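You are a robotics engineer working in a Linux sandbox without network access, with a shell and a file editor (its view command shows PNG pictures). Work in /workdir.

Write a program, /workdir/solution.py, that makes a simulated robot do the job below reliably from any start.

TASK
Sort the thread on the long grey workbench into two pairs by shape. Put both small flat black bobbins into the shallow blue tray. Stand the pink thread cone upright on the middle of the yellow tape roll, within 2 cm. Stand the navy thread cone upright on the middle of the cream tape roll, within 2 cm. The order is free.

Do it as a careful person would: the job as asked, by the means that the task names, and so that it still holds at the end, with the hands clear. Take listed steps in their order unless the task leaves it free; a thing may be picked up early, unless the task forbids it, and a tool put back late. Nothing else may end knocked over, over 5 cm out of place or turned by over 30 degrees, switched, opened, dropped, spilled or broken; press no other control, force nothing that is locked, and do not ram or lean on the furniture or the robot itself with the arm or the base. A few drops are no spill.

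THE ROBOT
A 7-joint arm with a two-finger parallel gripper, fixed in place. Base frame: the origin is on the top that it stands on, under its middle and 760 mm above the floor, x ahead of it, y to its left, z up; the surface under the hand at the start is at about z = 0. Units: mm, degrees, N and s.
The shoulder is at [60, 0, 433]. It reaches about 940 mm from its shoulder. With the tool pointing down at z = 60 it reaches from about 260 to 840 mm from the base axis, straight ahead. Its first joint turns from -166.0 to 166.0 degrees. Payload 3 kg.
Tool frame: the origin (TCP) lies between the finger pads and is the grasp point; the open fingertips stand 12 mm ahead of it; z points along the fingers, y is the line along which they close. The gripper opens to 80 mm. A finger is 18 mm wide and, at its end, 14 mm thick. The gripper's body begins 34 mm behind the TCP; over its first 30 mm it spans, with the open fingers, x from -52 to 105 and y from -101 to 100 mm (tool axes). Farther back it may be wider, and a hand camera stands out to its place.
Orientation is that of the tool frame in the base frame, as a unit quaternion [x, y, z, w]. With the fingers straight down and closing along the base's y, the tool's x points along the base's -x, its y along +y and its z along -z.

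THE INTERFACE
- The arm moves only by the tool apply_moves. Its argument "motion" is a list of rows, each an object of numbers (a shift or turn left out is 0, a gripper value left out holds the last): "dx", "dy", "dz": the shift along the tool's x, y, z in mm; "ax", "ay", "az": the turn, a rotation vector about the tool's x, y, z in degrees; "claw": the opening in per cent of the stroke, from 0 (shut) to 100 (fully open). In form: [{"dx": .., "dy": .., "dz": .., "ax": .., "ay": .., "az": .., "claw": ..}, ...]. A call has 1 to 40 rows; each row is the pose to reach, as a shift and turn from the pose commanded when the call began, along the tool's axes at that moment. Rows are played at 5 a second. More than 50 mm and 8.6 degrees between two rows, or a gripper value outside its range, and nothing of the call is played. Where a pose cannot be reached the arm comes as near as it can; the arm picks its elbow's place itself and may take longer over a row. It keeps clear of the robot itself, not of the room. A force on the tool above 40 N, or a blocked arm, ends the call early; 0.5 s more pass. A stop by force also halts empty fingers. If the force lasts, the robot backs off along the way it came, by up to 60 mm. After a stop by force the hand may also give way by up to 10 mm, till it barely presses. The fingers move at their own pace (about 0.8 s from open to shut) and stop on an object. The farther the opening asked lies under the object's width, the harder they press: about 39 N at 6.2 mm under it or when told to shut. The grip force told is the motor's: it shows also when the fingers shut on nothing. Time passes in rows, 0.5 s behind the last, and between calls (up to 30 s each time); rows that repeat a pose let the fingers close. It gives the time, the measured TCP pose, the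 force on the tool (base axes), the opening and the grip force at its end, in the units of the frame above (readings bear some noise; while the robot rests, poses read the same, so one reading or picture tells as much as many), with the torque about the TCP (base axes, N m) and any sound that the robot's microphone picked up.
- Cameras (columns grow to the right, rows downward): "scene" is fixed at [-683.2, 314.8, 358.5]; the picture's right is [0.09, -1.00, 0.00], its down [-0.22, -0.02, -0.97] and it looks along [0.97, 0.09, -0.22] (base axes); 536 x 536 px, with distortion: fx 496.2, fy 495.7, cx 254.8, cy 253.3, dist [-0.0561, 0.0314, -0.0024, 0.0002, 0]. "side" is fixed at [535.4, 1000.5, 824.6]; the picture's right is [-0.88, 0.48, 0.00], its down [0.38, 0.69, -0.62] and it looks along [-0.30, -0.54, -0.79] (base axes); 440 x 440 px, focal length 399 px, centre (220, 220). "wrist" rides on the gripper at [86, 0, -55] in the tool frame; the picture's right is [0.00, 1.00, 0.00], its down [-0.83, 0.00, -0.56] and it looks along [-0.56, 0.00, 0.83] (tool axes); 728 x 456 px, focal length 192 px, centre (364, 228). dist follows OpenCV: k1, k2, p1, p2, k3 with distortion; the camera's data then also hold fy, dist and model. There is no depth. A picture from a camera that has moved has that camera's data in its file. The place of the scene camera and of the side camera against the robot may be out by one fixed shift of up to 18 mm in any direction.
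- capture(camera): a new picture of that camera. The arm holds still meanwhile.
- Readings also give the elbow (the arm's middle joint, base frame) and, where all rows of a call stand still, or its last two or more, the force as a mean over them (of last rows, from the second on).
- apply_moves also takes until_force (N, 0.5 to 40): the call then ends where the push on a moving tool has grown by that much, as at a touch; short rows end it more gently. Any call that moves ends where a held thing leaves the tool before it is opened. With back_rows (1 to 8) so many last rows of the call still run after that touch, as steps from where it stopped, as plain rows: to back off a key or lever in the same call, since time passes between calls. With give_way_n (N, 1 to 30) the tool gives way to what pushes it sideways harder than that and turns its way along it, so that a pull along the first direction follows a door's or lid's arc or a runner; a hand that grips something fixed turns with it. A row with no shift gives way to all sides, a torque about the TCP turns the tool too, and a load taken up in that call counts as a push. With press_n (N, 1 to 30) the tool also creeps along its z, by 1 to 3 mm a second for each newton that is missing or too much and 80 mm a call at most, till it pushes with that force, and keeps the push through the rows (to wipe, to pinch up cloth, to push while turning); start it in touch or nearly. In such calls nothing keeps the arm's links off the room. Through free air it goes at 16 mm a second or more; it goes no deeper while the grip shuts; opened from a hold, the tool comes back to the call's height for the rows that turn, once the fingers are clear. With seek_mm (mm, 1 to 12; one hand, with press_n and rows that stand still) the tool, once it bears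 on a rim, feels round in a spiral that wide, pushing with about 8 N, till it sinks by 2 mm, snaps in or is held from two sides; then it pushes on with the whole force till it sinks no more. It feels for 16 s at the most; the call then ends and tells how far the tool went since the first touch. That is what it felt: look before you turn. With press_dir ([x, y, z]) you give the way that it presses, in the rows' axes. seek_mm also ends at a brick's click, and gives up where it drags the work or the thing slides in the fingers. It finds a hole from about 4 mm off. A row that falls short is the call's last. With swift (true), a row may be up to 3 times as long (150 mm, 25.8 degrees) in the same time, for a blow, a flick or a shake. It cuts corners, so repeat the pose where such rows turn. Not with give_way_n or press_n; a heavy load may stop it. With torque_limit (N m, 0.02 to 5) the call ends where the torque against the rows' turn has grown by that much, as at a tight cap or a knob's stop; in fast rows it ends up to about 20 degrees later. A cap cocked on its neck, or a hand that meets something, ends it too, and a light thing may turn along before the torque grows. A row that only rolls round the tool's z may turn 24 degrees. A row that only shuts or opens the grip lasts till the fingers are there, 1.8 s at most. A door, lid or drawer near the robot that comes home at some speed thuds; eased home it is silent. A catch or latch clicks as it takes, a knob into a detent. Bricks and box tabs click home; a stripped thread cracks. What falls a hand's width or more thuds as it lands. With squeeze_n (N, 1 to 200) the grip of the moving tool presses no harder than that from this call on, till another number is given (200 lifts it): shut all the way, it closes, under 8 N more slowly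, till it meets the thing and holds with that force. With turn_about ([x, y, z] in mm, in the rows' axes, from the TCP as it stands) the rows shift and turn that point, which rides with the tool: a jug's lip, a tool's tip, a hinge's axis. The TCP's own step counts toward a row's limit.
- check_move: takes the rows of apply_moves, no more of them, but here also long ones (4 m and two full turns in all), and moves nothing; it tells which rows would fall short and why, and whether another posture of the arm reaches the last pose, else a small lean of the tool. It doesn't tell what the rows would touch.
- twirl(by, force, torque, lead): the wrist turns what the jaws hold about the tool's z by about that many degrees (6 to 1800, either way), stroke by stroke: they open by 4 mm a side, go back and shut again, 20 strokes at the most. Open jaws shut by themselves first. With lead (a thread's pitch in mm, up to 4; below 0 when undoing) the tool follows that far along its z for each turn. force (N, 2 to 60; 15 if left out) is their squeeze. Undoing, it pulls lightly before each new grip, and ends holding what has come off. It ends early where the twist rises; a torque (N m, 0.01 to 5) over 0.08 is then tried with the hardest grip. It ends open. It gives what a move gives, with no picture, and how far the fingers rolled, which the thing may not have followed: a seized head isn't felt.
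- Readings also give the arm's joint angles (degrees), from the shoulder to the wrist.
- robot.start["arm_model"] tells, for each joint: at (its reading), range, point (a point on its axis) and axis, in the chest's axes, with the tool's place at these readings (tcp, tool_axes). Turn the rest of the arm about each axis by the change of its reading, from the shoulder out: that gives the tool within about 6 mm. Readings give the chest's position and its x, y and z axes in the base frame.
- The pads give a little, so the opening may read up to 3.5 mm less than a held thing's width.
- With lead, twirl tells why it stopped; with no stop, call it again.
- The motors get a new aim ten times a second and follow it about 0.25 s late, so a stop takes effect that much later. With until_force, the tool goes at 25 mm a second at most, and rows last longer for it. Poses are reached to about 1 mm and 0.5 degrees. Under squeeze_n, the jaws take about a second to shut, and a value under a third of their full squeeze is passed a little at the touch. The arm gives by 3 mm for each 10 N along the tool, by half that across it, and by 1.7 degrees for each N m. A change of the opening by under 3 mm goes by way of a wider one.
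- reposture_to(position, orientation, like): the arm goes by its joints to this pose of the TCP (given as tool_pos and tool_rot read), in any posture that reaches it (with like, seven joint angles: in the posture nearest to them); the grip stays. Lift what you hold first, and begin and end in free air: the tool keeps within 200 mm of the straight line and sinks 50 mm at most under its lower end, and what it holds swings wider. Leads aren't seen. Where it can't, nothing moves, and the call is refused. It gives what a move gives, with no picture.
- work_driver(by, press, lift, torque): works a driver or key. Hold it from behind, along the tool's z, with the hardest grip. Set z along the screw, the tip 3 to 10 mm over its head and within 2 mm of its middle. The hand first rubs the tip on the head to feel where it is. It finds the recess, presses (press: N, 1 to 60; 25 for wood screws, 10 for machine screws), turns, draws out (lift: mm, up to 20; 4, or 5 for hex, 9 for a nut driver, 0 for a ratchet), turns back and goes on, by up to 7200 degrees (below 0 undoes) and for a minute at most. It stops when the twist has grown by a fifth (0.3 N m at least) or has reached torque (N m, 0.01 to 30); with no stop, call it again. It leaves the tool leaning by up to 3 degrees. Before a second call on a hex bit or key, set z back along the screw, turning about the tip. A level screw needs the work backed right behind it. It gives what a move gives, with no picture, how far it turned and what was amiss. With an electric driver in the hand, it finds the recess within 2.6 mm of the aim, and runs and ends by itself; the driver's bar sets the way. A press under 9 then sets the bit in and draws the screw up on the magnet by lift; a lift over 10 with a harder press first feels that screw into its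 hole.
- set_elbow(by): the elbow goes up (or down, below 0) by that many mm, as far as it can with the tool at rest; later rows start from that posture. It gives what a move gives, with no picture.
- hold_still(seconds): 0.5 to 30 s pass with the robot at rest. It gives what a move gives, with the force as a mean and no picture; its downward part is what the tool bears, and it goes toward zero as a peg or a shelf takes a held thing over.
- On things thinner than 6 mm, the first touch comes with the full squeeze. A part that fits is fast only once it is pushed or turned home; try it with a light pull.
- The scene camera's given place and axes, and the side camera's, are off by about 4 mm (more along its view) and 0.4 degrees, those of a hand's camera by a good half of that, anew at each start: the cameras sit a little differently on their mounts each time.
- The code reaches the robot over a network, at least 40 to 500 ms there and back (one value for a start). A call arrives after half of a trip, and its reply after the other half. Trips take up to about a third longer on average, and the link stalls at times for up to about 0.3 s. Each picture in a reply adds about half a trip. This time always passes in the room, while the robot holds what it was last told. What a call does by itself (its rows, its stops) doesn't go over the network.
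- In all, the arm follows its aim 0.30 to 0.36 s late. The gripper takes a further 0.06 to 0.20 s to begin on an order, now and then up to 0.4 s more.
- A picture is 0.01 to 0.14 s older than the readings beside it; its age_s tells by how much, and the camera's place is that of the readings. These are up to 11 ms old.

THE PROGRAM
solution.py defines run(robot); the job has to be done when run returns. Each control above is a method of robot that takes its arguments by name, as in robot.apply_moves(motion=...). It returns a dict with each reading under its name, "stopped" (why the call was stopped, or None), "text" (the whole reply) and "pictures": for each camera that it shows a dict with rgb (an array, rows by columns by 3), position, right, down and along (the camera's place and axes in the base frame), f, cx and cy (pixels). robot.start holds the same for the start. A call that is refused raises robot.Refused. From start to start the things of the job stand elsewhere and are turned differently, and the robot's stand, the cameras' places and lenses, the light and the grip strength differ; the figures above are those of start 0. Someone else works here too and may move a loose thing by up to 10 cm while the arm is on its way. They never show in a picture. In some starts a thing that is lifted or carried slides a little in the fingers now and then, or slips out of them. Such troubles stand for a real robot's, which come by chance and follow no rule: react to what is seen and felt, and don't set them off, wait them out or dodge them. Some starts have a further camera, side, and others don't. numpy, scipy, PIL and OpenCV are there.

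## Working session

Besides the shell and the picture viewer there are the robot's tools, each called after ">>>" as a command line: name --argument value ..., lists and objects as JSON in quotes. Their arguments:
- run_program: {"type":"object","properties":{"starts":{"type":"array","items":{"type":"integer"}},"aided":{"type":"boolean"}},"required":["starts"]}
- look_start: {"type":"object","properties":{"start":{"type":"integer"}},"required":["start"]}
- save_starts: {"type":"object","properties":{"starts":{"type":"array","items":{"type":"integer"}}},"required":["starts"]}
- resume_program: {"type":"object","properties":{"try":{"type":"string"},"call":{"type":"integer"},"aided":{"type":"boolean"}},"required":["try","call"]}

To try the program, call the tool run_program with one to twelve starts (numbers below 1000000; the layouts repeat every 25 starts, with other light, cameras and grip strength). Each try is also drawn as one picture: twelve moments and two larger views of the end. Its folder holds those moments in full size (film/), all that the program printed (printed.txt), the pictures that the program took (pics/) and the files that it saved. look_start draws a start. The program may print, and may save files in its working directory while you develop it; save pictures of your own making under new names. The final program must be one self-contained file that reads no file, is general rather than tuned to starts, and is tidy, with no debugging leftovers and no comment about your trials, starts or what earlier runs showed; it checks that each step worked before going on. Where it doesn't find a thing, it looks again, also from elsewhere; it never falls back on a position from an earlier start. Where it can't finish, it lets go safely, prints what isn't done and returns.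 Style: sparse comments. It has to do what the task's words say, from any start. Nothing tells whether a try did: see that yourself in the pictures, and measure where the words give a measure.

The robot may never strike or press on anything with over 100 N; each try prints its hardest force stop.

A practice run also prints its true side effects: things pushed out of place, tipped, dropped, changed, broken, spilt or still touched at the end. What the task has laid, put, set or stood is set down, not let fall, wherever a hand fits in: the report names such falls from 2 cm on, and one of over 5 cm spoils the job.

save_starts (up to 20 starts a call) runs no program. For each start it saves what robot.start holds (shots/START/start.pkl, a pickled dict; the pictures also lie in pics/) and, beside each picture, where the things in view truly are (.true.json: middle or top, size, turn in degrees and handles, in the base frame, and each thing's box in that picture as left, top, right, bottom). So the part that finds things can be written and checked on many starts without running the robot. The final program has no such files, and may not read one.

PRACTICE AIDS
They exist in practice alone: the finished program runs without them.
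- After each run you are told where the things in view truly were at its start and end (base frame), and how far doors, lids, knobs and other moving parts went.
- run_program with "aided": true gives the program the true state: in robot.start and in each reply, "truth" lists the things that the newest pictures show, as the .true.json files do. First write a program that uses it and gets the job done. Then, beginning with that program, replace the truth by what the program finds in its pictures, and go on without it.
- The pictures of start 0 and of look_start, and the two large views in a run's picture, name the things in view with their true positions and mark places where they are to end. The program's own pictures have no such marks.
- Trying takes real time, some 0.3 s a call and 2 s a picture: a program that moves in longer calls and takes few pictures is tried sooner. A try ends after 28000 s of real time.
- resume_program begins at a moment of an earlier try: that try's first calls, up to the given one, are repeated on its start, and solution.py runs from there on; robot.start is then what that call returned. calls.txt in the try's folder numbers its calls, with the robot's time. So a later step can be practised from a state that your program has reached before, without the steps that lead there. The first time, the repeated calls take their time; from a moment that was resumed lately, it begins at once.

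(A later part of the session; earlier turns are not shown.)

```bash
cd /workdir/dev && ls -la && cat p0_head.py p1_vision.py
```

```text
total 172
drwxr-xr-x 2 agent agent  4096 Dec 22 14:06 .
drwxr-xr-x 7 agent agent  4096 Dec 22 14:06 ..
-rwxr-xr-x 1 agent agent   182 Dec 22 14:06 build.sh
-rw-r--r-- 1 agent agent  1156 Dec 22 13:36 col.py
-rw-r--r-- 1 agent agent  1126 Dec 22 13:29 common.py
-rw-r--r-- 1 agent agent  3889 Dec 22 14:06 harness.py
-rw-r--r-- 1 agent agent  1814 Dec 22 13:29 lib0.py
-rw-r--r-- 1 agent agent  5583 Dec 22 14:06 p0_head.py
-rw-r--r-- 1 agent agent 19715 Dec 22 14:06 p1_vision.py
-rw-r--r-- 1 agent agent 13155 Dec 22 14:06 p2_plan.py
-rw-r--r-- 1 agent agent 21472 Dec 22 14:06 p3_act.py
-rw-r--r-- 1 agent agent 59925 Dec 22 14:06 sol.py
-rw-r--r-- 1 agent agent  1188 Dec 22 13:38 t2.py
-rw-r--r-- 1 agent agent  3756 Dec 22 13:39 t3.py
-rw-r--r-- 1 agent agent  1086 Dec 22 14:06 t_plan.py
-rw-r--r-- 1 agent agent   966 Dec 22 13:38 t_start.py
"""Sorts the thread: both bobbins into the tray, each cone upright on its tape roll."""
import functools
import itertools

import cv2
import numpy as np
from scipy.ndimage import map_coordinates
from scipy.optimize import minimize
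from scipy.spatial.transform import Rotation

UP = np.array([0.0, 0.0, 1.0])
SHOULDER = np.array([60.0, 0.0, 433.0])
PLATE = np.array([[-200.0, -132.0, 68.0], [147.0, 217.0, 101.0]])
BOBBINS = ("first bobbin", "second bobbin")
ROLL_FOR = {"pink cone": "yellow roll", "navy cone": "cream roll"}

# Outlines of the round things as (radius, height) rings.
THREAD = ((28.0, 9.0), (31.4, 12.3), (22.8, 103.7), (13.0, 106.3))
PROFILE = {
    "pink cone": THREAD,
    "navy cone": THREAD,
    "yellow roll": ((38.7, 0.5), (38.7, 14.0)),
    "cream roll": ((42.7, 0.5), (42.7, 45.0)),
    "spool": ((13.0, 0.5), (14.0, 43.0)),
    "first bobbin": ((11.0, 0.0), (11.0, 10.0)),
    "second bobbin": ((11.0, 0.0), (11.0, 10.0)),
}
CONE_CORE = ((28.0, 0.0), (13.0, 106.3), (12.5, 116.4))
HOLE = {"yellow roll": 25.0, "cream roll": 29.5}
TRAY_HALF = np.array([54.5, 37.5])
TRAY_FLOOR, TRAY_RIM = 2.0, 16.0
PAD = ((-8.9, 39.8, -5.4), (8.9, 48.8, 9.1))
COLOURED = ("yellow roll", "cream roll", "pink cone", "navy cone", "tray", "spool")


# Geometry

def norm(v):
    return np.linalg.norm(v, axis=-1)


def ramp(x, zero, one):
    return np.clip((x - zero) / (one - zero), 0.0, 1.0)


def wrap(degrees, low=-180.0):
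    return (degrees - low) % 360.0 + low


def direction(degrees):
    angle = np.radians(degrees)
    return np.stack([np.cos(angle), np.sin(angle), 0.0 * angle], -1)


def angle_of(v):
    return np.degrees(np.arctan2(v[..., 1], v[..., 0]))


def bearing(point):
    return angle_of(point[..., :2] - SHOULDER[:2])


def radius_of(point):
    return norm(point[..., :2] - SHOULDER[:2])


def turn(axis, degrees):
    return Rotation.from_euler(axis, degrees, degrees=True).as_matrix()


def ring(radius, height, count=60):
    return radius * direction(np.arange(count) * 360.0 / count) + height * UP


def corners(low, high):
    return np.array(list(itertools.product(*zip(low, high))), float)


def corner_distance(a, b):
    return np.hypot(np.maximum(a, 0), np.maximum(b, 0)) + np.minimum(np.maximum(a, b), 0)


def box_distance(points, low, high):
    beyond = np.maximum(low - points, points - high)
    return corner_distance(beyond[..., 0], beyond[..., 1])


def in_work_area(point):
    on_plate = np.all((point[:2] > PLATE[0, :2]) & (point[:2] < PLATE[1, :2]))
    return radius_of(point) < 1050 and abs(bearing(point)) < 140 and not on_plate


class Thing:
    """A thing's pose: the middle of its foot, and its axes."""

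    def __init__(self, name, foot, axes=None):
        self.name = name
        self.foot = np.array(foot, float)
        self.axes = np.eye(3) if axes is None else axes
        self.is_cone = name in ROLL_FOR
        self.doubt = 20.0

    @classmethod
    def lying(cls, name, middle, heading):
        droop, height, half = (4.8, 23.8, 58.2) if name in ROLL_FOR else (0.0, 11.0, 5.0)
        axes = turn("z", heading) @ turn("y", 90.0 + droop)
        return cls(name, np.r_[middle[:2], height] - half * axes[:, 2], axes)

    @property
    def axis(self):
        return self.axes[:, 2]

    @property
    def height(self):
        if self.is_cone:
            return CONE_CORE[-1][1]
        return TRAY_RIM if self.name == "tray" else PROFILE[self.name][-1][1]

    @property
    def middle(self):
        return self.foot + self.axis * self.height / 2

    @property
    def tilt(self):
        return np.degrees(np.arccos(np.clip(self.axis[2], -1, 1)))

    def placed(self, points):
        return self.foot + points @ self.axes.T

    def body(self, whole=False):
        """Points whose hull is the coloured part, or the whole."""
        if self.name == "tray":
            round_off = ring(1.0, 0.0, 24) @ turn("z", 7.5)
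            core = np.sign(round_off) * np.r_[TRAY_HALF - 7.0, 0.0]
            return self.placed(np.vstack([core + 5 * round_off + UP, core + 7 * round_off + 15.5 * UP]))
        rings = PROFILE[self.name] + (CONE_CORE if whole and self.is_cone else ())
        return self.placed(np.vstack([ring(*r) for r in rings]))

    def outlines(self, eye):
        """Convex outlines as seen from the eye, each with the side on which the thing's colour lies."""
        outlines = [(self.body(), 1.0)]
        if self.name in HOLE:
            outlines.append((self.placed(ring(HOLE[self.name], self.height)), -1.0))
        elif self.is_cone and (eye - self.foot) @ self.axis > self.height:
            outlines.append((self.placed(np.vstack([ring(*r) for r in CONE_CORE[1:]])), -1.0))
        return outlines

    def moved(self, step):
        spin = Rotation.from_rotvec(step[3:], degrees=True).as_matrix()
        return type(self)(self.name, self.middle + step[:3] + spin @ (self.foot - self.middle), spin @ self.axes)

    def distance(self, points):
        local = (points - self.foot) @ self.axes
        z = local[..., 2]
        if self.name == "tray":
            side = np.abs(box_distance(local[..., :2], 3 - TRAY_HALF, TRAY_HALF - 3)) - 3
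        else:
            radii, heights = zip(*PROFILE[self.name][:3])
            side = np.hypot(local[..., 0], local[..., 1]) - np.interp(z, heights, radii)
        return corner_distance(side, np.maximum(-z, z - self.height))


class Pads(Thing):
    """The dark pads of the open fingers."""

    height = 0.0

    def outlines(self, eye):
        return [(self.placed(corners(*PAD) * [1, side, 1]), 1.0) for side in (1, -1)]


# Seeing

class View:
    """One picture with its camera and a likelihood map for each colour."""

    def __init__(self, picture, hand=None):
        self.rgb = np.asarray(picture["rgb"], np.float32)
        self.size = self.rgb.shape[:2]
        self.position = np.array(picture["position"], float)
        self.axes = np.array([picture["right"], picture["down"], picture["along"]], float)
        self.focal = np.array([picture["f"], picture.get("fy") or picture["f"]], float)
        self.centre = np.array([picture["cx"], picture["cy"]], float) - 0.5
        self.dist = np.zeros(5) if picture.get("dist") is None else np.array(picture["dist"], float)
        self.hand = hand
        log = np.log(cv2.GaussianBlur(self.rgb, (0, 0), 0.7) + 6.0)
        self.colour = np.dstack([log[..., 0] - log[..., 1], log[..., 2] - log[..., 1], log[..., 1]])
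        self.maps = {}
        self.robot_mask = np.zeros(self.size, np.uint8)

    def project(self, points):
        local = (points - self.position) @ self.axes.T
        xy = local[..., :2] / np.maximum(local[..., 2:], 5.0)
        r2 = np.minimum((xy ** 2).sum(-1, keepdims=True), 1.0)
        return xy * (1 + self.dist[0] * r2 + self.dist[1] * r2 ** 2) * self.focal + self.centre

    def rays(self, pixels):
        xy = (pixels - self.centre) / self.focal
        r2 = np.minimum((xy ** 2).sum(-1, keepdims=True), 1.0)
        xy = xy / (1 + self.dist[0] * r2 + self.dist[1] * r2 ** 2)
        return xy @ self.axes[:2] + self.axes[2]

    def ground(self, pixels, height):
        rays = self.rays(pixels)
        return self.position + rays * (height - self.position[2]) / np.minimum(rays[..., 2:], -1e-3)

    def mm_per_pixel(self, point):
        return max((point - self.position) @ self.axes[2], 5.0) / self.focal[0]

    def paint(self, mask, points, grow=0, value=1):
        hull = cv2.convexHull(np.round(np.clip(self.project(points), -2e4, 2e4) * 8).astype(np.int32))
        cv2.fillConvexPoly(mask, hull, value, shift=3)
        if grow:
            cv2.polylines(mask, [hull], True, value, 2 * grow + 1, shift=3)
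        return mask

    def sample(self, image, pixels):
        return map_coordinates(image, [pixels[..., 1], pixels[..., 0]], order=1, mode="nearest", output=float)

    def shows(self, pixels, hidden):
        inside = np.all((pixels > 1) & (pixels < np.array(self.size[::-1]) - 2), -1)
        return inside & (self.sample(hidden, pixels) < 0.01)

    def mask_robot(self):
        mask = np.zeros(self.size, np.uint8)
        self.paint(mask, corners(*PLATE))
        if self.hand is not None:
            tcp, axes, gap = self.hand
            for side in (1, -1):
                tip = corners((-10, side * (gap / 2 - 1), -7), (10, side * (gap / 2 + 16), 13))
                root = corners((-12, side * (gap / 2 + 6), -38), (12, side * (gap / 2 + 28), -24))
                self.paint(mask, tcp + np.vstack([tip, root]) @ axes.T, 2)
            mask[int(self.project(tcp + axes @ [21.0, 0.0, -32.0])[1]):] = 1
        self.robot_mask = mask

    def grey_pixels(self):
        self.mask_robot()
        pixels = np.mgrid[0:self.size[1]:6, 0:self.size[0]:6].reshape(2, -1).T
        colour = self.colour[pixels[:, 1], pixels[:, 0]]
        radius = radius_of(self.ground(pixels, 0.0))
        free = self.robot_mask[pixels[:, 1], pixels[:, 0]] == 0
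        return colour[free & (radius > 250) & (radius < 950) & (norm(colour[:, :2] + 0.03) < 0.2)]

    def classify(self, tint):
        """Makes the colour maps, given the tint that the bench has in this camera."""
        grey = self.grey_pixels()
        bench = grey[norm(grey[:, :2] - tint) < 0.04]
        level = np.median(bench[:, 2] if len(bench) > 30 else self.colour[..., 2])
        red, blue, light = np.moveaxis(self.colour - np.r_[tint, level].astype(np.float32), -1, 0)
        self.maps = {
            "pink cone": ramp(red, 0.08, 0.16) * ramp(red, 0.75, 0.6) * ramp(blue + 0.5 * red, -0.03, 0.03),
            "navy cone": ramp(blue - 0.3 * red, 0.15, 0.24) * ramp(blue, 0.75, 0.6) * ramp(light, -0.45, -0.7),
            "yellow roll": ramp(-blue - 1.6 * red, 0.12, 0.3) * ramp(-blue, 0.4, 0.55) * ramp(red, 0.05, 0.1),
            "cream roll": ramp(-blue - red, 0.035, 0.075) * ramp(red - blue, 0.09, 0.16) * ramp(-blue, 0.7, 0.55)
            * ramp(red, 0.22, 0.17),
            "tray": ramp(blue - red, 0.18, 0.28) * ramp(-red, 0.07, 0.12) * ramp(blue, 0.48, 0.38)
            * ramp(blue + 1.5 * red, 0.12, 0.04),
            "spool": ramp(red, 0.13, 0.19) * ramp(-blue - 0.5 * red, 0.0, 0.06) * ramp(blue + 2.2 * red, -0.05, 0.1),
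            "pads": ramp(light, -0.7, -1.1),
            "bench": ramp(np.hypot(red, blue), 0.1, 0.06) * ramp(light, -0.9, -0.6),
            "neutral": ramp(np.hypot(red + 0.03, blue - 0.05), 0.24, 0.15),
        }

    def hidden(self, thing, others):
        """The pixels in which the robot or a nearer thing may cover this thing."""
        mask = self.robot_mask.copy()
        distance = norm(thing.middle - self.position)
        for other in others:
            if other.name in (thing.name, "tray") or (other.name in BOBBINS and thing.name in BOBBINS):
                continue
            stacked = norm((other.middle - thing.middle)[:2]) < 30
            nearer = norm(np.r_[other.middle[:2], thing.middle[2]] - self.position) < distance
            if other.middle[2] > thing.middle[2] if stacked else nearer or other.foot[2] > thing.height:
                cover = self.paint(np.zeros_like(mask), other.body(whole=True), 2)
                if other.name in HOLE:
                    self.paint(cover, other.outlines(self.position)[1][0], value=0)
                mask |= cover
        return mask


def bench_tint(views):
    """The bench is the brighter and warmer of the greys around the work."""
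    grey = np.vstack([view.grey_pixels() for view in views])
    if len(grey) < 20:
        return np.array([-0.01, -0.06])
    grey = grey[grey[:, 2] >= np.percentile(grey[:, 2], 40)]
    return np.median(grey[grey[:, 1] <= np.percentile(grey[:, 1], 80), :2], axis=0)


def outline_points(view, points):
    """Evenly spread points of a convex outline, with their outward normals in the picture."""
    pixels = view.project(points)
    order = cv2.convexHull(pixels.astype(np.float32), returnPoints=False)[:, 0]
    order = np.r_[order, order[0]]
    sides = np.diff(pixels[order], axis=0)
    run = np.r_[0.0, np.cumsum(norm(sides) + 1e-9)]
    count = int(np.clip(run[-1] / 2.5, 16, 120))
    at = (np.arange(count) + 0.5) * run[-1] / count
    side = np.searchsorted(run, at) - 1
    share = ((at - run[side]) / np.diff(run)[side])[:, None]
    spots = points[order[side]] * (1 - share) + points[order[side + 1]] * share
    normals = sides[side][:, ::-1] * [1, -1] / np.diff(run)[side, None]
    return spots, normals


def find_edges(view, thing, hidden, span):
    """For points of the outline: how far along the normal the colour's edge lies, and how clear it is."""
    parts = [(outline_points(view, points), sign) for points, sign in thing.outlines(view.position)]
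    spots = np.vstack([part[0] for part, _ in parts])
    normals = np.vstack([part[1] * sign for part, sign in parts])
    offsets = np.arange(-span - 3.0, span + 3.01, 0.5)
    pixels = view.project(spots)[:, None] + normals[:, None] * offsets[:, None]
    likely = view.sample(view.maps[thing.name], pixels)
    rgb = np.stack([view.sample(view.rgb[..., k], pixels) for k in range(3)], -1)
    shown = view.shows(pixels, hidden)
    fall = np.maximum(likely[:, :-8] - likely[:, 8:], 0) * shown[:, :-8] * shown[:, 8:]
    strength = fall * norm(rgb[:, 3:-5] - rgb[:, 5:-3])
    offsets = offsets[4:-4]
    best = np.argmax(strength / (1 + (offsets / span) ** 2), 1)
    peak = strength ** 2 * (np.abs(offsets - offsets[best, None]) < 1.1) + 1e-12
    return spots, normals, (peak @ offsets) / peak.sum(1), fall[np.arange(len(best)), best]


def fit(thing, views, masks, free):
    """Moves a thing till its outline lies on the edges; free lists which of x, y, z and the turns may change."""
    for reach in (14.0, 10.0, 7.0, 4.0, 2.5, 2.0, 2.0):
        matrix, vector = 0.02 * np.eye(len(free)), np.zeros(len(free))
        for view, hidden in zip(views, masks):
            span = np.round(np.clip(reach / view.mm_per_pixel(thing.middle), 2, 24))
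            spots, normals, miss, weight = find_edges(view, thing, hidden, span)
            weight = weight / (1 + (miss / (0.35 * span)) ** 2)
            flows = [np.eye(3)[k] if k < 3 else np.radians(np.cross(np.eye(3)[k - 3], spots - thing.middle))
                     for k in free]
            slopes = np.array([((view.project(spots + flow) - view.project(spots)) * normals).sum(1)
                               for flow in flows])
            matrix += (slopes * weight) @ slopes.T
            vector += (slopes * weight) @ miss
        step = np.zeros(6)
        step[list(free)] = np.clip(np.linalg.solve(matrix, vector), -reach, reach)
        thing = thing.moved(step)
    return thing


def colour_match(thing, view, hidden):
    """How well the colour fills the outline and ends there, and how much of the thing is in view."""
    pixels = view.project(thing.body())
    area = cv2.contourArea(cv2.convexHull(pixels.astype(np.float32)))
    if (thing.middle - view.position) @ view.axes[2] < 30 or area < 10:
        return 0.0, 0.0
    inside = view.paint(np.zeros_like(hidden), thing.body())
    band = int(max(2, 0.1 * np.sqrt(area)))
    outside = view.paint(np.zeros_like(hidden), thing.body(), band + 1) > view.paint(inside.copy(), thing.body(), 1)
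    seen = min(1.0, np.count_nonzero(inside > hidden) / area)
    for hole, _ in thing.outlines(view.position)[1:]:
        view.paint(inside, hole, value=0)
    inner, outer = view.maps[thing.name][inside > hidden], view.maps[thing.name][outside > hidden]
    if min(len(inner), len(outer)) < 8:
        return 0.0, 0.0
    return inner.mean() - outer.mean(), seen


def bobbin_patch(thing, view, hidden):
    """Returns a function that tells how well a bobbin's pose explains the pixels here, and the share in view."""
    rim = view.project(thing.body())
    seen = view.shows(rim, hidden).mean()
    if seen < 0.6 or (thing.middle - view.position) @ view.axes[2] < 30:
        return None, 0.0
    near = np.vstack([ring(19.0, z, 20) for z in (-2.0, 2 * thing.middle[2] + 2)]) + thing.middle * [1, 1, 0]
    rows, columns = np.nonzero(view.paint(np.zeros_like(hidden), near, 1) > hidden)
    thin = max(1, len(rows) // 900)
    rows, columns = rows[::thin], columns[::thin]
    plain = np.maximum(view.maps["neutral"], view.maps["tray"])[rows, columns] > 0.3
    if plain.mean() < 0.6:
        return (lambda pose: 0.0), seen
    rows, columns = rows[plain], columns[plain]
    pixels = np.c_[columns, rows].astype(float)
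    rays = view.rays(pixels)
    grey = view.rgb[rows, columns].mean(1)
    backdrop = np.c_[np.ones(len(grey)), pixels - pixels.mean(0), view.maps["tray"][rows, columns]]
    spread = np.var(grey - backdrop @ np.linalg.lstsq(backdrop, grey, rcond=None)[0])
    soft = 0.5 * view.mm_per_pixel(thing.middle)

    def explain(pose):
        eye, sight = (view.position - pose.foot) @ pose.axes, rays @ pose.axes
        sight = sight[:, :2] / np.where(np.abs(sight[:, 2:]) < 1e-4, 1e-4, sight[:, 2:])
        near_face, far_face = (eye[:2] + sight * (z - eye[2]) for z in ((10, 0) if eye[2] > 5 else (0, 10)))
        across = far_face - near_face
        share = np.clip(-(near_face * across).sum(1) / ((across ** 2).sum(1) + 1e-9), 0, 1)
        off_face, off_body = norm(near_face), norm(near_face + share[:, None] * across)
        body, face, hole = (0.5 + 0.5 * np.tanh(d / (2 * soft)) for d in (11 - off_body, 11 - off_face, 3 - off_face))
        shade = np.exp(-np.maximum(norm(far_face) - 11, 0) / 6) * (1 - body)
        basis = np.c_[backdrop * (1 - body)[:, None], shade, face - hole, body - face + hole]
        levels = np.linalg.solve(basis.T @ basis + 1e-3 * np.eye(7), basis.T @ grey)
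        around = np.average(grey, weights=1.001 - body)
        left = np.mean((grey - basis @ levels) ** 2) + (0.025 * around) ** 2
        return (1 - left / (spread + (0.025 * around) ** 2)) * ramp(levels[-1] / around, 0.85, 0.55)

    return explain, seen


def match(thing, view, hidden):
    if thing.name not in BOBBINS:
        return colour_match(thing, view, hidden)
    explain, seen = bobbin_patch(thing, view, hidden)
    return (explain(thing) if seen else 0.0), seen


def fit_bobbin(thing, views, masks):
    patches = [explain for explain, seen in (bobbin_patch(thing, *pair) for pair in zip(views, masks)) if seen]
    free = np.eye(6)[[0, 1]] if thing.tilt < 45 else np.diag([1.0, 1, 0, 0, 0, 8])[[0, 1, 5]]

    def cost(step):
        pose = thing.moved(step @ free)
        return -sum(explain(pose) for explain in patches)

    if not patches:
        return thing
    first = min((np.pad(s, (0, len(free) - 2)) for s in itertools.product((0, -3.5, 3.5, -7, 7), repeat=2)), key=cost)
    if cost(first) > -0.15:
        return thing
    simplex = first + np.vstack([np.zeros(len(free)), 2 * np.eye(len(free))])
    options = {"initial_simplex": simplex, "xatol": 0.1, "fatol": 0.01, "maxfev": 70}
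    return thing.moved(minimize(cost, first, method="Nelder-Mead", options=options).x @ free)


def in_tray(point, tray, margin=0.0):
    return bool(np.all(np.abs((point - tray.foot) @ tray.axes)[:2] < TRAY_HALF - margin))


def bobbin_spots(view):
    """Places on the bench where the picture has a small dark feature."""
    light = view.colour[..., 2]
    pixels = np.dstack(np.meshgrid(np.arange(view.size[1]), np.arange(view.size[0]))).astype(float)
    width = 22.0 * view.focal[0] / ((view.ground(pixels, 8.0) - view.position) @ view.axes[2])
    dark = np.zeros_like(light)
    for size in (65, 33, 17, 9):
        dark = np.where(width < size * 0.8, cv2.morphologyEx(light, cv2.MORPH_BLACKHAT, np.ones((size, size))), dark)
    dark = dark * view.maps["neutral"] * (view.robot_mask == 0)
    support = np.maximum(view.maps["bench"], view.maps["tray"])
    peaks = (dark > 0.22) & (dark == cv2.dilate(dark, np.ones((5, 5))))
    spots = []
    for spot in view.ground(pixels[peaks], 8.0)[np.argsort(-dark[peaks])]:
        spot = spot * [1, 1, 0]
        if in_work_area(spot) and all(norm(spot - other) > 9 for other in spots):
            around = view.project(spot + ring(26.0, 4.0, 24))
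            if view.sample(support, around).mean() > 0.45:
                spots.append(spot)
    return spots[:40]


def guesses(name, view, others):
    """Rough poses for a thing from the blobs of its colour."""
    if name in BOBBINS:
        return [Thing(name, spot) for spot in bobbin_spots(view)]
    blobs = ((view.maps[name] > 0.5) & (view.robot_mask == 0)).astype(np.uint8)
    blobs = cv2.morphologyEx(blobs, cv2.MORPH_OPEN, np.ones((2, 2)))
    contours = cv2.findContours(blobs, cv2.RETR_EXTERNAL, cv2.CHAIN_APPROX_NONE)[0]
    half = Thing(name, np.zeros(3)).height / 2
    found = []
    for contour in contours:
        area = cv2.contourArea(cv2.convexHull(contour))
        if area < 20:
            continue
        pixels = contour[:, 0].astype(float)
        (x, y), (length, width), heading = cv2.minAreaRect(view.ground(pixels, half)[:, :2].astype(np.float32))
        heading += 90 * (width > length)
        if name in ROLL_FOR:
            x, y, _ = view.ground(pixels.mean(0), half)
        guess = Thing(name, [x, y, 0.0], turn("z", heading))
        expected = cv2.contourArea(cv2.convexHull(view.project(guess.body()).astype(np.float32)))
        if not in_work_area(guess.foot) or not 0.25 * expected < area < 3.0 * expected:
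            continue
        poses = [guess]
        if guess.is_cone:
            poses += [Thing(name, roll.foot + roll.height * UP) for roll in others
                      if roll.name in HOLE and norm(roll.foot - guess.foot) < 40 + 2 * roll.height]
            middle = np.array(cv2.minAreaRect(view.ground(pixels, 26.0)[:, :2].astype(np.float32))[0])
            poses += [Thing.lying(name, middle, heading + k) for k in range(0, 360, 60)]
        found.append((abs(np.log(area / expected)), poses))
    return [pose for _, poses in sorted(found, key=lambda item: item[0])[:4] for pose in poses]


def settle(guess, views, others, loose=False):
    """Fits a guess to the views; returns the pose, its score and how much of it was seen in all."""
    masks = [view.hidden(guess, others) for view in views]
    if guess.name in BOBBINS:
        floor = TRAY_FLOOR * any(other.name == "tray" and in_tray(guess.middle, other) for other in others)
        thing = fit_bobbin(guess.moved(np.r_[0, 0, floor - guess.body()[:, 2].min(), 0, 0, 0]), views, masks)
    elif loose:
        thing = fit(guess, views, masks, range(6))
    else:
        thing = fit(guess, views, masks, (0, 1, 5) if guess.name == "tray" or guess.tilt > 45 else (0, 1))
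    scores, seen = np.array([match(thing, view, view.hidden(thing, others)) for view in views]).T
    if seen.sum() == 0 or not in_work_area(thing.middle):
        return thing, 0.0, seen.sum()
    grain = np.array([view.mm_per_pixel(thing.middle) for view in views])
    slant = np.array([norm(thing.middle - view.position) / max(view.position[2], 1.0) for view in views])
    thing.doubt = np.min(grain * slant / np.maximum(seen, 0.01) ** 2)
    return thing, np.average(scores, weights=seen ** 2 / grain), seen.sum()


def search(name, views, others):
    """All poses at which the views show such a thing, as (pose, score, seen), the best first."""
    found = []
    for view in views:
        for guess in guesses(name, view, others):
            if any(norm((guess.middle - thing.middle)[:2]) < (12 if name in BOBBINS else 60) and score > 0.8
                   for thing, score, _ in found):
                continue
            result = settle(guess, [view], others)
            if result[1] > 0.4:
                found.append(settle(result[0], views, others) if len(views) > 1 else result)
    return sorted(found, key=lambda result: -result[1] - 0.1 * min(result[2], 1.5))


def best_pose(name, views, others, near=None):
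    """The most likely pose of a thing, or None if nothing is convincing."""
    solid = [other for other in others if other.name not in HOLE and other.name != "tray"]
    for thing, score, seen in search(name, views, others)[:6]:
        if thing.is_cone and len(views) > 1:
            free, free_score, _ = settle(thing, views, others, loose=True)
            if free_score > score and (norm(free.axis - thing.axis) > 0.06 or abs(free.foot[2] - thing.foot[2]) > 5):
                thing, score = free, free_score * (-5 < free.foot[2] < 80)
        if name in BOBBINS and any(other.distance(thing.middle) < 3 for other in solid):
            continue
        if near is not None and norm(thing.middle - near) > 150:
            continue
        if score > (0.7 if name in BOBBINS else 0.62) and seen > (0.35 if near is not None else 0.3 * len(views)):
            return thing
    return None


def mount_error(views):
    """How far the wrist camera sits from its given place, in tool axes, going by the open fingers' pads."""
    errors = []
    for view in views:
        tcp, axes, _ = view.hand
        nothing = np.zeros(view.size, np.uint8)
        pads = fit(Pads("pads", tcp, axes), [view], [nothing], (0, 1, 2))
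        errors.append((find_edges(view, pads, nothing, 2)[3].mean(), (tcp - pads.foot) @ axes))
    clearest = max(clear for clear, _ in errors)
    if clearest < 0.25:
        return np.zeros(3)
    return np.median([error for clear, error in errors if clear > 0.8 * clearest], axis=0)
```

```bash
cd /workdir/dev && cat p2_plan.py
```

```text
# Planning. A hand pose is (x, y, z, heading, lean, tilt): the wrist camera looks along the heading,
# the tilt turns the fingers toward it, and the lean turns them about it.

def tool_axes(pose):
    return turn("ZXY", pose[..., 3:] * [1, 1, -1] + [0, 0, 180])


def pose_of(position, axes):
    heading, lean, pitch = Rotation.from_matrix(axes).as_euler("ZXY", degrees=True).T
    heading = wrap(heading, bearing(position) - 135.0)
    return np.concatenate([position, np.stack([heading, lean, wrap(180.0 - pitch)], -1)], -1)


def at_height(pose, height):
    pose = pose.copy()
    pose[..., 2] = height
    return pose


def shifted(pose, shift):
    return pose + np.r_[shift, 0.0, 0.0, 0.0]


def in_hand(thing, pose):
    axes = tool_axes(pose)
    return Thing(thing.name, (thing.foot - pose[:3]) @ axes, axes.T @ thing.axes)


def in_room(thing, pose):
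    axes = tool_axes(pose)
    return Thing(thing.name, pose[:3] + axes @ thing.foot, axes @ thing.axes)


def between(poses, step, twist):
    """Poses along the straight legs of a path, without its first."""
    path = []
    for start, end in zip(poses, poses[1:]):
        change = end - start
        count = int(max(1, np.ceil(norm(change[:3]) / step), np.ceil(norm(change[3:]) / twist)))
        path.extend(np.linspace(start, end, count + 1)[1:])


def shell(low, high, spacing=11.0):
    lines = [np.linspace(a, b, int(np.ceil((b - a) / spacing)) + 1) for a, b in zip(low, high)]
    points = np.array(list(itertools.product(*lines)))
    return points[np.any((points == low) | (points == high), 1)]


@functools.lru_cache(None)
def hand_points(gap):
    """Points on the fingers, and on the body with its camera, in tool axes."""
    finger = np.vstack([shell((-9, gap / 2, -6), (9, gap / 2 + 14, 12), 7.0),
                        corners((-10, gap / 2 + 12, -17), (10, gap / 2 + 20, -17)),
                        corners((-11, gap / 2 + 12, -34), (11, gap / 2 + 26, -25))])
    palm = shell((-17, -101, -102), (17, 101, -34))
    palm = palm[np.isin(palm[:, 2], np.unique(palm[:, 2])[[0, 3, 5, -1]])]
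    palm[:, 0] *= np.interp(palm[:, 2], (-102, -34), (1.6, 1.0))
    camera = shell((-14, -14, -14), (14, 14, 14), 14.0) @ turn("y", 34.0) + [88, 0, -67]
    return (np.vstack([finger, finger * [1, -1, 1]]),
            np.vstack([palm, camera, [[60, 0, -72], [42, 0, -80]], shell((-53, -16, -84), (-28, 16, -44), 16.0)]))


def arm_shape(poses):
    """How much reach is to spare at each pose, and balls that enclose the wrist and the forearm."""
    upper, fore = 326.6, 392.8
    axes = tool_axes(poses)
    ahead = axes[..., 2]
    back = poses[:, :3] - 207.0 * ahead
    left = np.cross(back - SHOULDER, ahead)
    left /= norm(left)[:, None] + 1e-9
    wrist = back + 88.0 * np.cross(left, ahead)
    span = norm(wrist - SHOULDER)
    line = (wrist - SHOULDER) / span[:, None]
    at_wrist = np.arccos(np.clip((fore ** 2 + span ** 2 - upper ** 2) / (2 * fore * span), -1, 1))
    bend = np.degrees(np.arccos(np.clip((line * ahead).sum(1), -1, 1)) - at_wrist) - 12.1
    roll = poses[:, 3] - bearing(poses)
    spare = np.min([718.0 - span, span - 218.0, 2 * (bend + 29.0), 2 * (roll + 108.0), 2 * (207.0 - roll)], 0)
    to_elbow = np.cross(line, left) * np.sin(at_wrist)[:, None] - line * np.cos(at_wrist)[:, None]
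    balls = [(poses[:, :3] + axes @ centre, size) for centre, size in
             (([0, 0, -135], 52), ([0, -55, -128], 36), ([0, 70, -108], 26), ([0, 0, -205], 60))]
    balls += [(wrist + up * to_elbow + side * left, size) for up, side, size in
              ((0, 0, 60), (0, 65, 58), (75, 85, 50), (150, 60, 60), (220, 0, 65))]
    return spare, np.stack([centre for centre, _ in balls], 1), np.array([size for _, size in balls], float)


def clearances(poses, gap, things, load=None):
    """For each pose, the least distance from the bench, the robot's stand and each thing."""
    fingers, body = hand_points(gap)
    local = np.vstack([fingers, body] + ([] if load is None else [load.body(whole=True)[::4]]))
    _, centres, sizes = arm_shape(poses)
    points = np.concatenate([poses[:, None, :3] + local @ tool_axes(poses).transpose(0, 2, 1), centres], 1)
    sizes = np.r_[np.zeros(len(local)), sizes]
    xy, z = points[..., :2], points[..., 2]
    low = z - sizes
    bench = np.where(low[:, :len(fingers)].min(1) < -0.5, -1.0, low[:, len(fingers):].min(1))
    plate = corner_distance(box_distance(xy, PLATE[0, :2], PLATE[1, :2]), z - PLATE[1, 2])
    socket = corner_distance(box_distance(xy, np.array([-100, -95]), np.array([75, 95])), z - 210.0)
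    column, post = radius_of(points) - 78.0, norm(xy - [-165.0, 165.0]) - 50.0
    distances = [np.min([plate, socket, column, post], 0)] + [thing.distance(points) for thing in things]
    return np.stack([bench] + [(distance - sizes).min(1) for distance in distances], 1)


def crowding(clear):
    penalty = 14.0 / np.clip(clear, 1.0, 50.0) - 14.0 / 50.0
    return np.where(clear.min(-1) > 2.0, penalty.sum(-1), np.inf)


def pose_costs(poses, gap, things):
    """How awkward each pose is when come to from above; infinite if it can't be taken."""
    spare = np.minimum(arm_shape(poses)[0], arm_shape(at_height(poses, np.maximum(poses[:, 2] + 55, 100)))[0])
    able = spare > 0
    roll = poses[:, 3] - bearing(poses)
    costs = (8.0 / (np.clip(spare, 0, 40) + 3) + (poses[:, 5] / 40) ** 2 + (poses[:, 4] / 15) ** 2
             + 0.5 * np.abs(roll) / 180)
    costs[~able] = np.inf
    if able.any():
        costs[able] += crowding(clearances(poses[able], gap, things))
    return costs


def opening_for(thing):
    if thing.is_cone:
        return 80.0 if thing.tilt < 45 else 68.0
    return 36.0


def grasps(thing):
    """Hand poses that hold the thing between the pads."""
    if thing.is_cone:
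        tilts = np.arange(-45, 46, 7.5) if thing.tilt < 20 else np.arange(-127.5, 128, 7.5)
        heading, tilt = np.array(list(itertools.product(np.arange(0, 360, 7.5), tilts))).T
        slope = np.radians(np.minimum(np.abs(tilt), 85.0))
        depth = np.maximum(52.0, 109.0 - (30.5 - 20.5 * np.sin(slope)) / np.cos(slope))
        lie = turn("ZY", [angle_of(thing.axis), thing.tilt])
        axes = lie @ turn("ZY", np.c_[heading, 180.0 - tilt])
        keep = (axes[:, 2, 2] < -0.5) & (np.abs(axes[:, 2, 1]) < 0.4)
        return pose_of(thing.foot + depth[keep, None] * thing.axis, axes[keep])
    headings = np.arange(0, 360, 7.5) if thing.tilt < 45 else angle_of(thing.axis) + np.arange(0, 360, 90)
    holds = [(tilt, 3.0) for tilt in (0, -10, 10, -20, 20, -28, 28, -35)] + [(tilt, 10.0) for tilt in (-30, -35, -40)]
    heading, tilt, ahead = np.array([(h, *hold) for h in headings for hold in holds]).T
    sin, cos = np.sin(np.radians(tilt)), np.cos(np.radians(tilt))
    position = thing.middle - (ahead * sin)[:, None] * direction(heading)
    position[:, 2] = thing.body()[:, 2].min() + 12.2 * cos + 9.0 * np.abs(sin) + 0.8
    return pose_of(position, turn("ZY", np.c_[heading, 180.0 - tilt]))


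def stance(thing, pose, upright):
    """In tool axes: the point of a held thing that is set on a spot, and the way that is up then."""
    if upright:
        point, up = thing.foot, thing.axis
    else:
        point, up = np.r_[thing.middle[:2], max(0.0, thing.body(whole=True)[:, 2].min())], UP
    axes = tool_axes(pose)
    return (point - pose[:3]) @ axes, up @ axes


def set_downs(point, up, spots, headings):
    pitch = np.degrees(np.arctan2(-up[0], up[2]))
    lean = np.degrees(np.arcsin(up[1]))
    axes = turn("ZXY", [(heading, lean, pitch) for heading in headings])
    return np.vstack([pose_of(spot - axes @ point, axes) for spot in spots])


def top_of(roll):
    return roll.foot + roll.height * UP


class Goal:
    """Spots where a thing may be set down: on a support, or on the bench if that is None."""

    def __init__(self, name, support, spots, upright, gap):
        self.name, self.support, self.spots, self.upright, self.gap = name, support, spots, upright, gap

    @classmethod
    def final(cls, name, things):
        if name in ROLL_FOR:
            return cls(name, ROLL_FOR[name], [top_of(things[ROLL_FOR[name]])], True, 80.0)
        slots = [(x, y, TRAY_FLOOR) for x, y in ((-17, -9), (17, 9), (-17, 9), (17, -9), (0, -14), (0, 14),
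                                                 (-30, 0), (30, 0))]
        return cls(name, "tray", things["tray"].placed(np.array(slots)), False, 29.0)

    def options(self, thing, pose, others):
        """The poses, best first, with their costs, at which a thing held like this can be set down."""
        poses = set_downs(*stance(thing, pose, self.upright), self.spots,
                          np.arange(0, 360, 7.5 if len(self.spots) == 1 else 15))
        costs = pose_costs(poses, self.gap, others)
        load = in_hand(thing, pose)
        if self.support == "tray":
            middles = poses[:, :3] + tool_axes(poses) @ load.middle
            costs += 0.3 * crowding(np.stack([other.distance(middles) - 11.0 for other in others], 1))
        elif thing.is_cone and not self.upright:
            outward = ((tool_axes(poses) @ load.axis) * direction(bearing(poses))).sum(1)
            costs += 3.0 * (1.0 + outward)
        order = np.argsort(costs)[:np.isfinite(costs).sum()]
        return poses[order], costs[order]


def apart_from(things, name):
    return [thing for thing in things.values() if thing.name != name]


def plans(goal, things):
    """Ways to bring a thing to its goal, as (cost, grasp, set-down), the best first."""
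    thing, others = things[goal.name], apart_from(things, goal.name)
    poses = grasps(thing)
    costs = pose_costs(poses, opening_for(thing), others)
    endings, found = {}, []
    for index in np.argsort(costs)[:np.isfinite(costs).sum()]:
        if found and len(endings) > 3 and costs[index] > min(plan[0] for plan in found) - 0.7 * min(
                ending[1][0] for ending in endings.values() if len(ending[1])):
            break
        key = tuple(np.round(np.concatenate(stance(thing, poses[index], goal.upright)), 2))
        if key not in endings:
            endings[key] = goal.options(thing, poses[index], others)
        ends, end_costs = endings[key]
        if len(ends):
            found.append((costs[index] + end_costs[0], poses[index], ends[0]))
    return sorted(found, key=lambda plan: plan[0])


def best_order(names, things):
    """The order of the jobs in which the cones are least in the way."""
    @functools.lru_cache(None)
    def cost(name, standing):
        world = {**things, **{cone: Thing(cone, top_of(things[ROLL_FOR[cone]])) for cone in standing}}
        found = plans(Goal.final(name, world), world)
        return found[0][0] if found else 100.0

    def total(order):
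        return sum(cost(name, frozenset(order[:k]) & frozenset(ROLL_FOR)) * (1 - 0.001 * k) - 0.1 * k * names.index(name)
                   for k, name in enumerate(order))

    return min(itertools.permutations(names), key=total) if len(names) > 1 else names


def depth_in(area, points):
    return np.array([cv2.pointPolygonTest(area, (float(x), float(y)), True) for x, y in points[:, :2]])


def route(start, end, gap, things, area, load=None):
    """A path up, across and down to the end. A load stays low, over the bench and away from other things."""
    change = end - start
    across = np.r_[direction(angle_of(change) + 90.0), 0.0, 0.0, 0.0]
    detours = [[]]
    if norm(change[:2]) > 40:
        detours += [[start + share * change + side * across for share in shares]
                    for side in (60, -60, 120, -120, 190, -190) for shares in ((0.5,), (0.2, 0.8))]
    passed = [thing for thing in things if min(norm(thing.middle[:2] - p[:2]) for p in (start, end)) > 35]
    lowest = end[2] if load is not None else max(min(start[2], end[2]), 150.0 * (norm(change[:2]) > 15))
    best_cost, best = np.inf, None
    for rise, detour in itertools.product((0, 20, 40, 65, 95, 130, 170), detours):
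        height = lowest + rise
        first = at_height(start, max(height, start[2]))
        way = [first] + [at_height(via, height) for via in detour] + [at_height(end, max(height, end[2]))]
        cost = rise / (150.0 if load is None else 40.0) + norm(np.diff(way, axis=0)[:, :2]).sum() / 300.0
        if cost >= best_cost:
            continue
        poses = between([first] + way, 18.0, 9.0)
        if arm_shape(poses)[0].min() < min(0.0, arm_shape(start[None])[0][0]) - 4.0:
            continue
        clear = clearances(poses, gap, things, load).min(0)
        cost += crowding(clear - (12.0 if load is not None else 9.0))
        if load is not None:
            middles = poses[:, :3] + tool_axes(poses) @ load.middle
            cost += max(0.0, -depth_in(area, middles).min()) / 15.0
            cost += sum(0.25 * ramp(thing.distance(at_height(middles, thing.middle[2])), 20 + load.height / 2, 0).sum()
                        for thing in passed)
        else:
            cost += max(0.0, -depth_in(area, np.array(way[1:])).min() - 60.0) / 15.0 * bool(detour)
        if cost < best_cost:
            best_cost, best = cost, way + [end]
    return best
```

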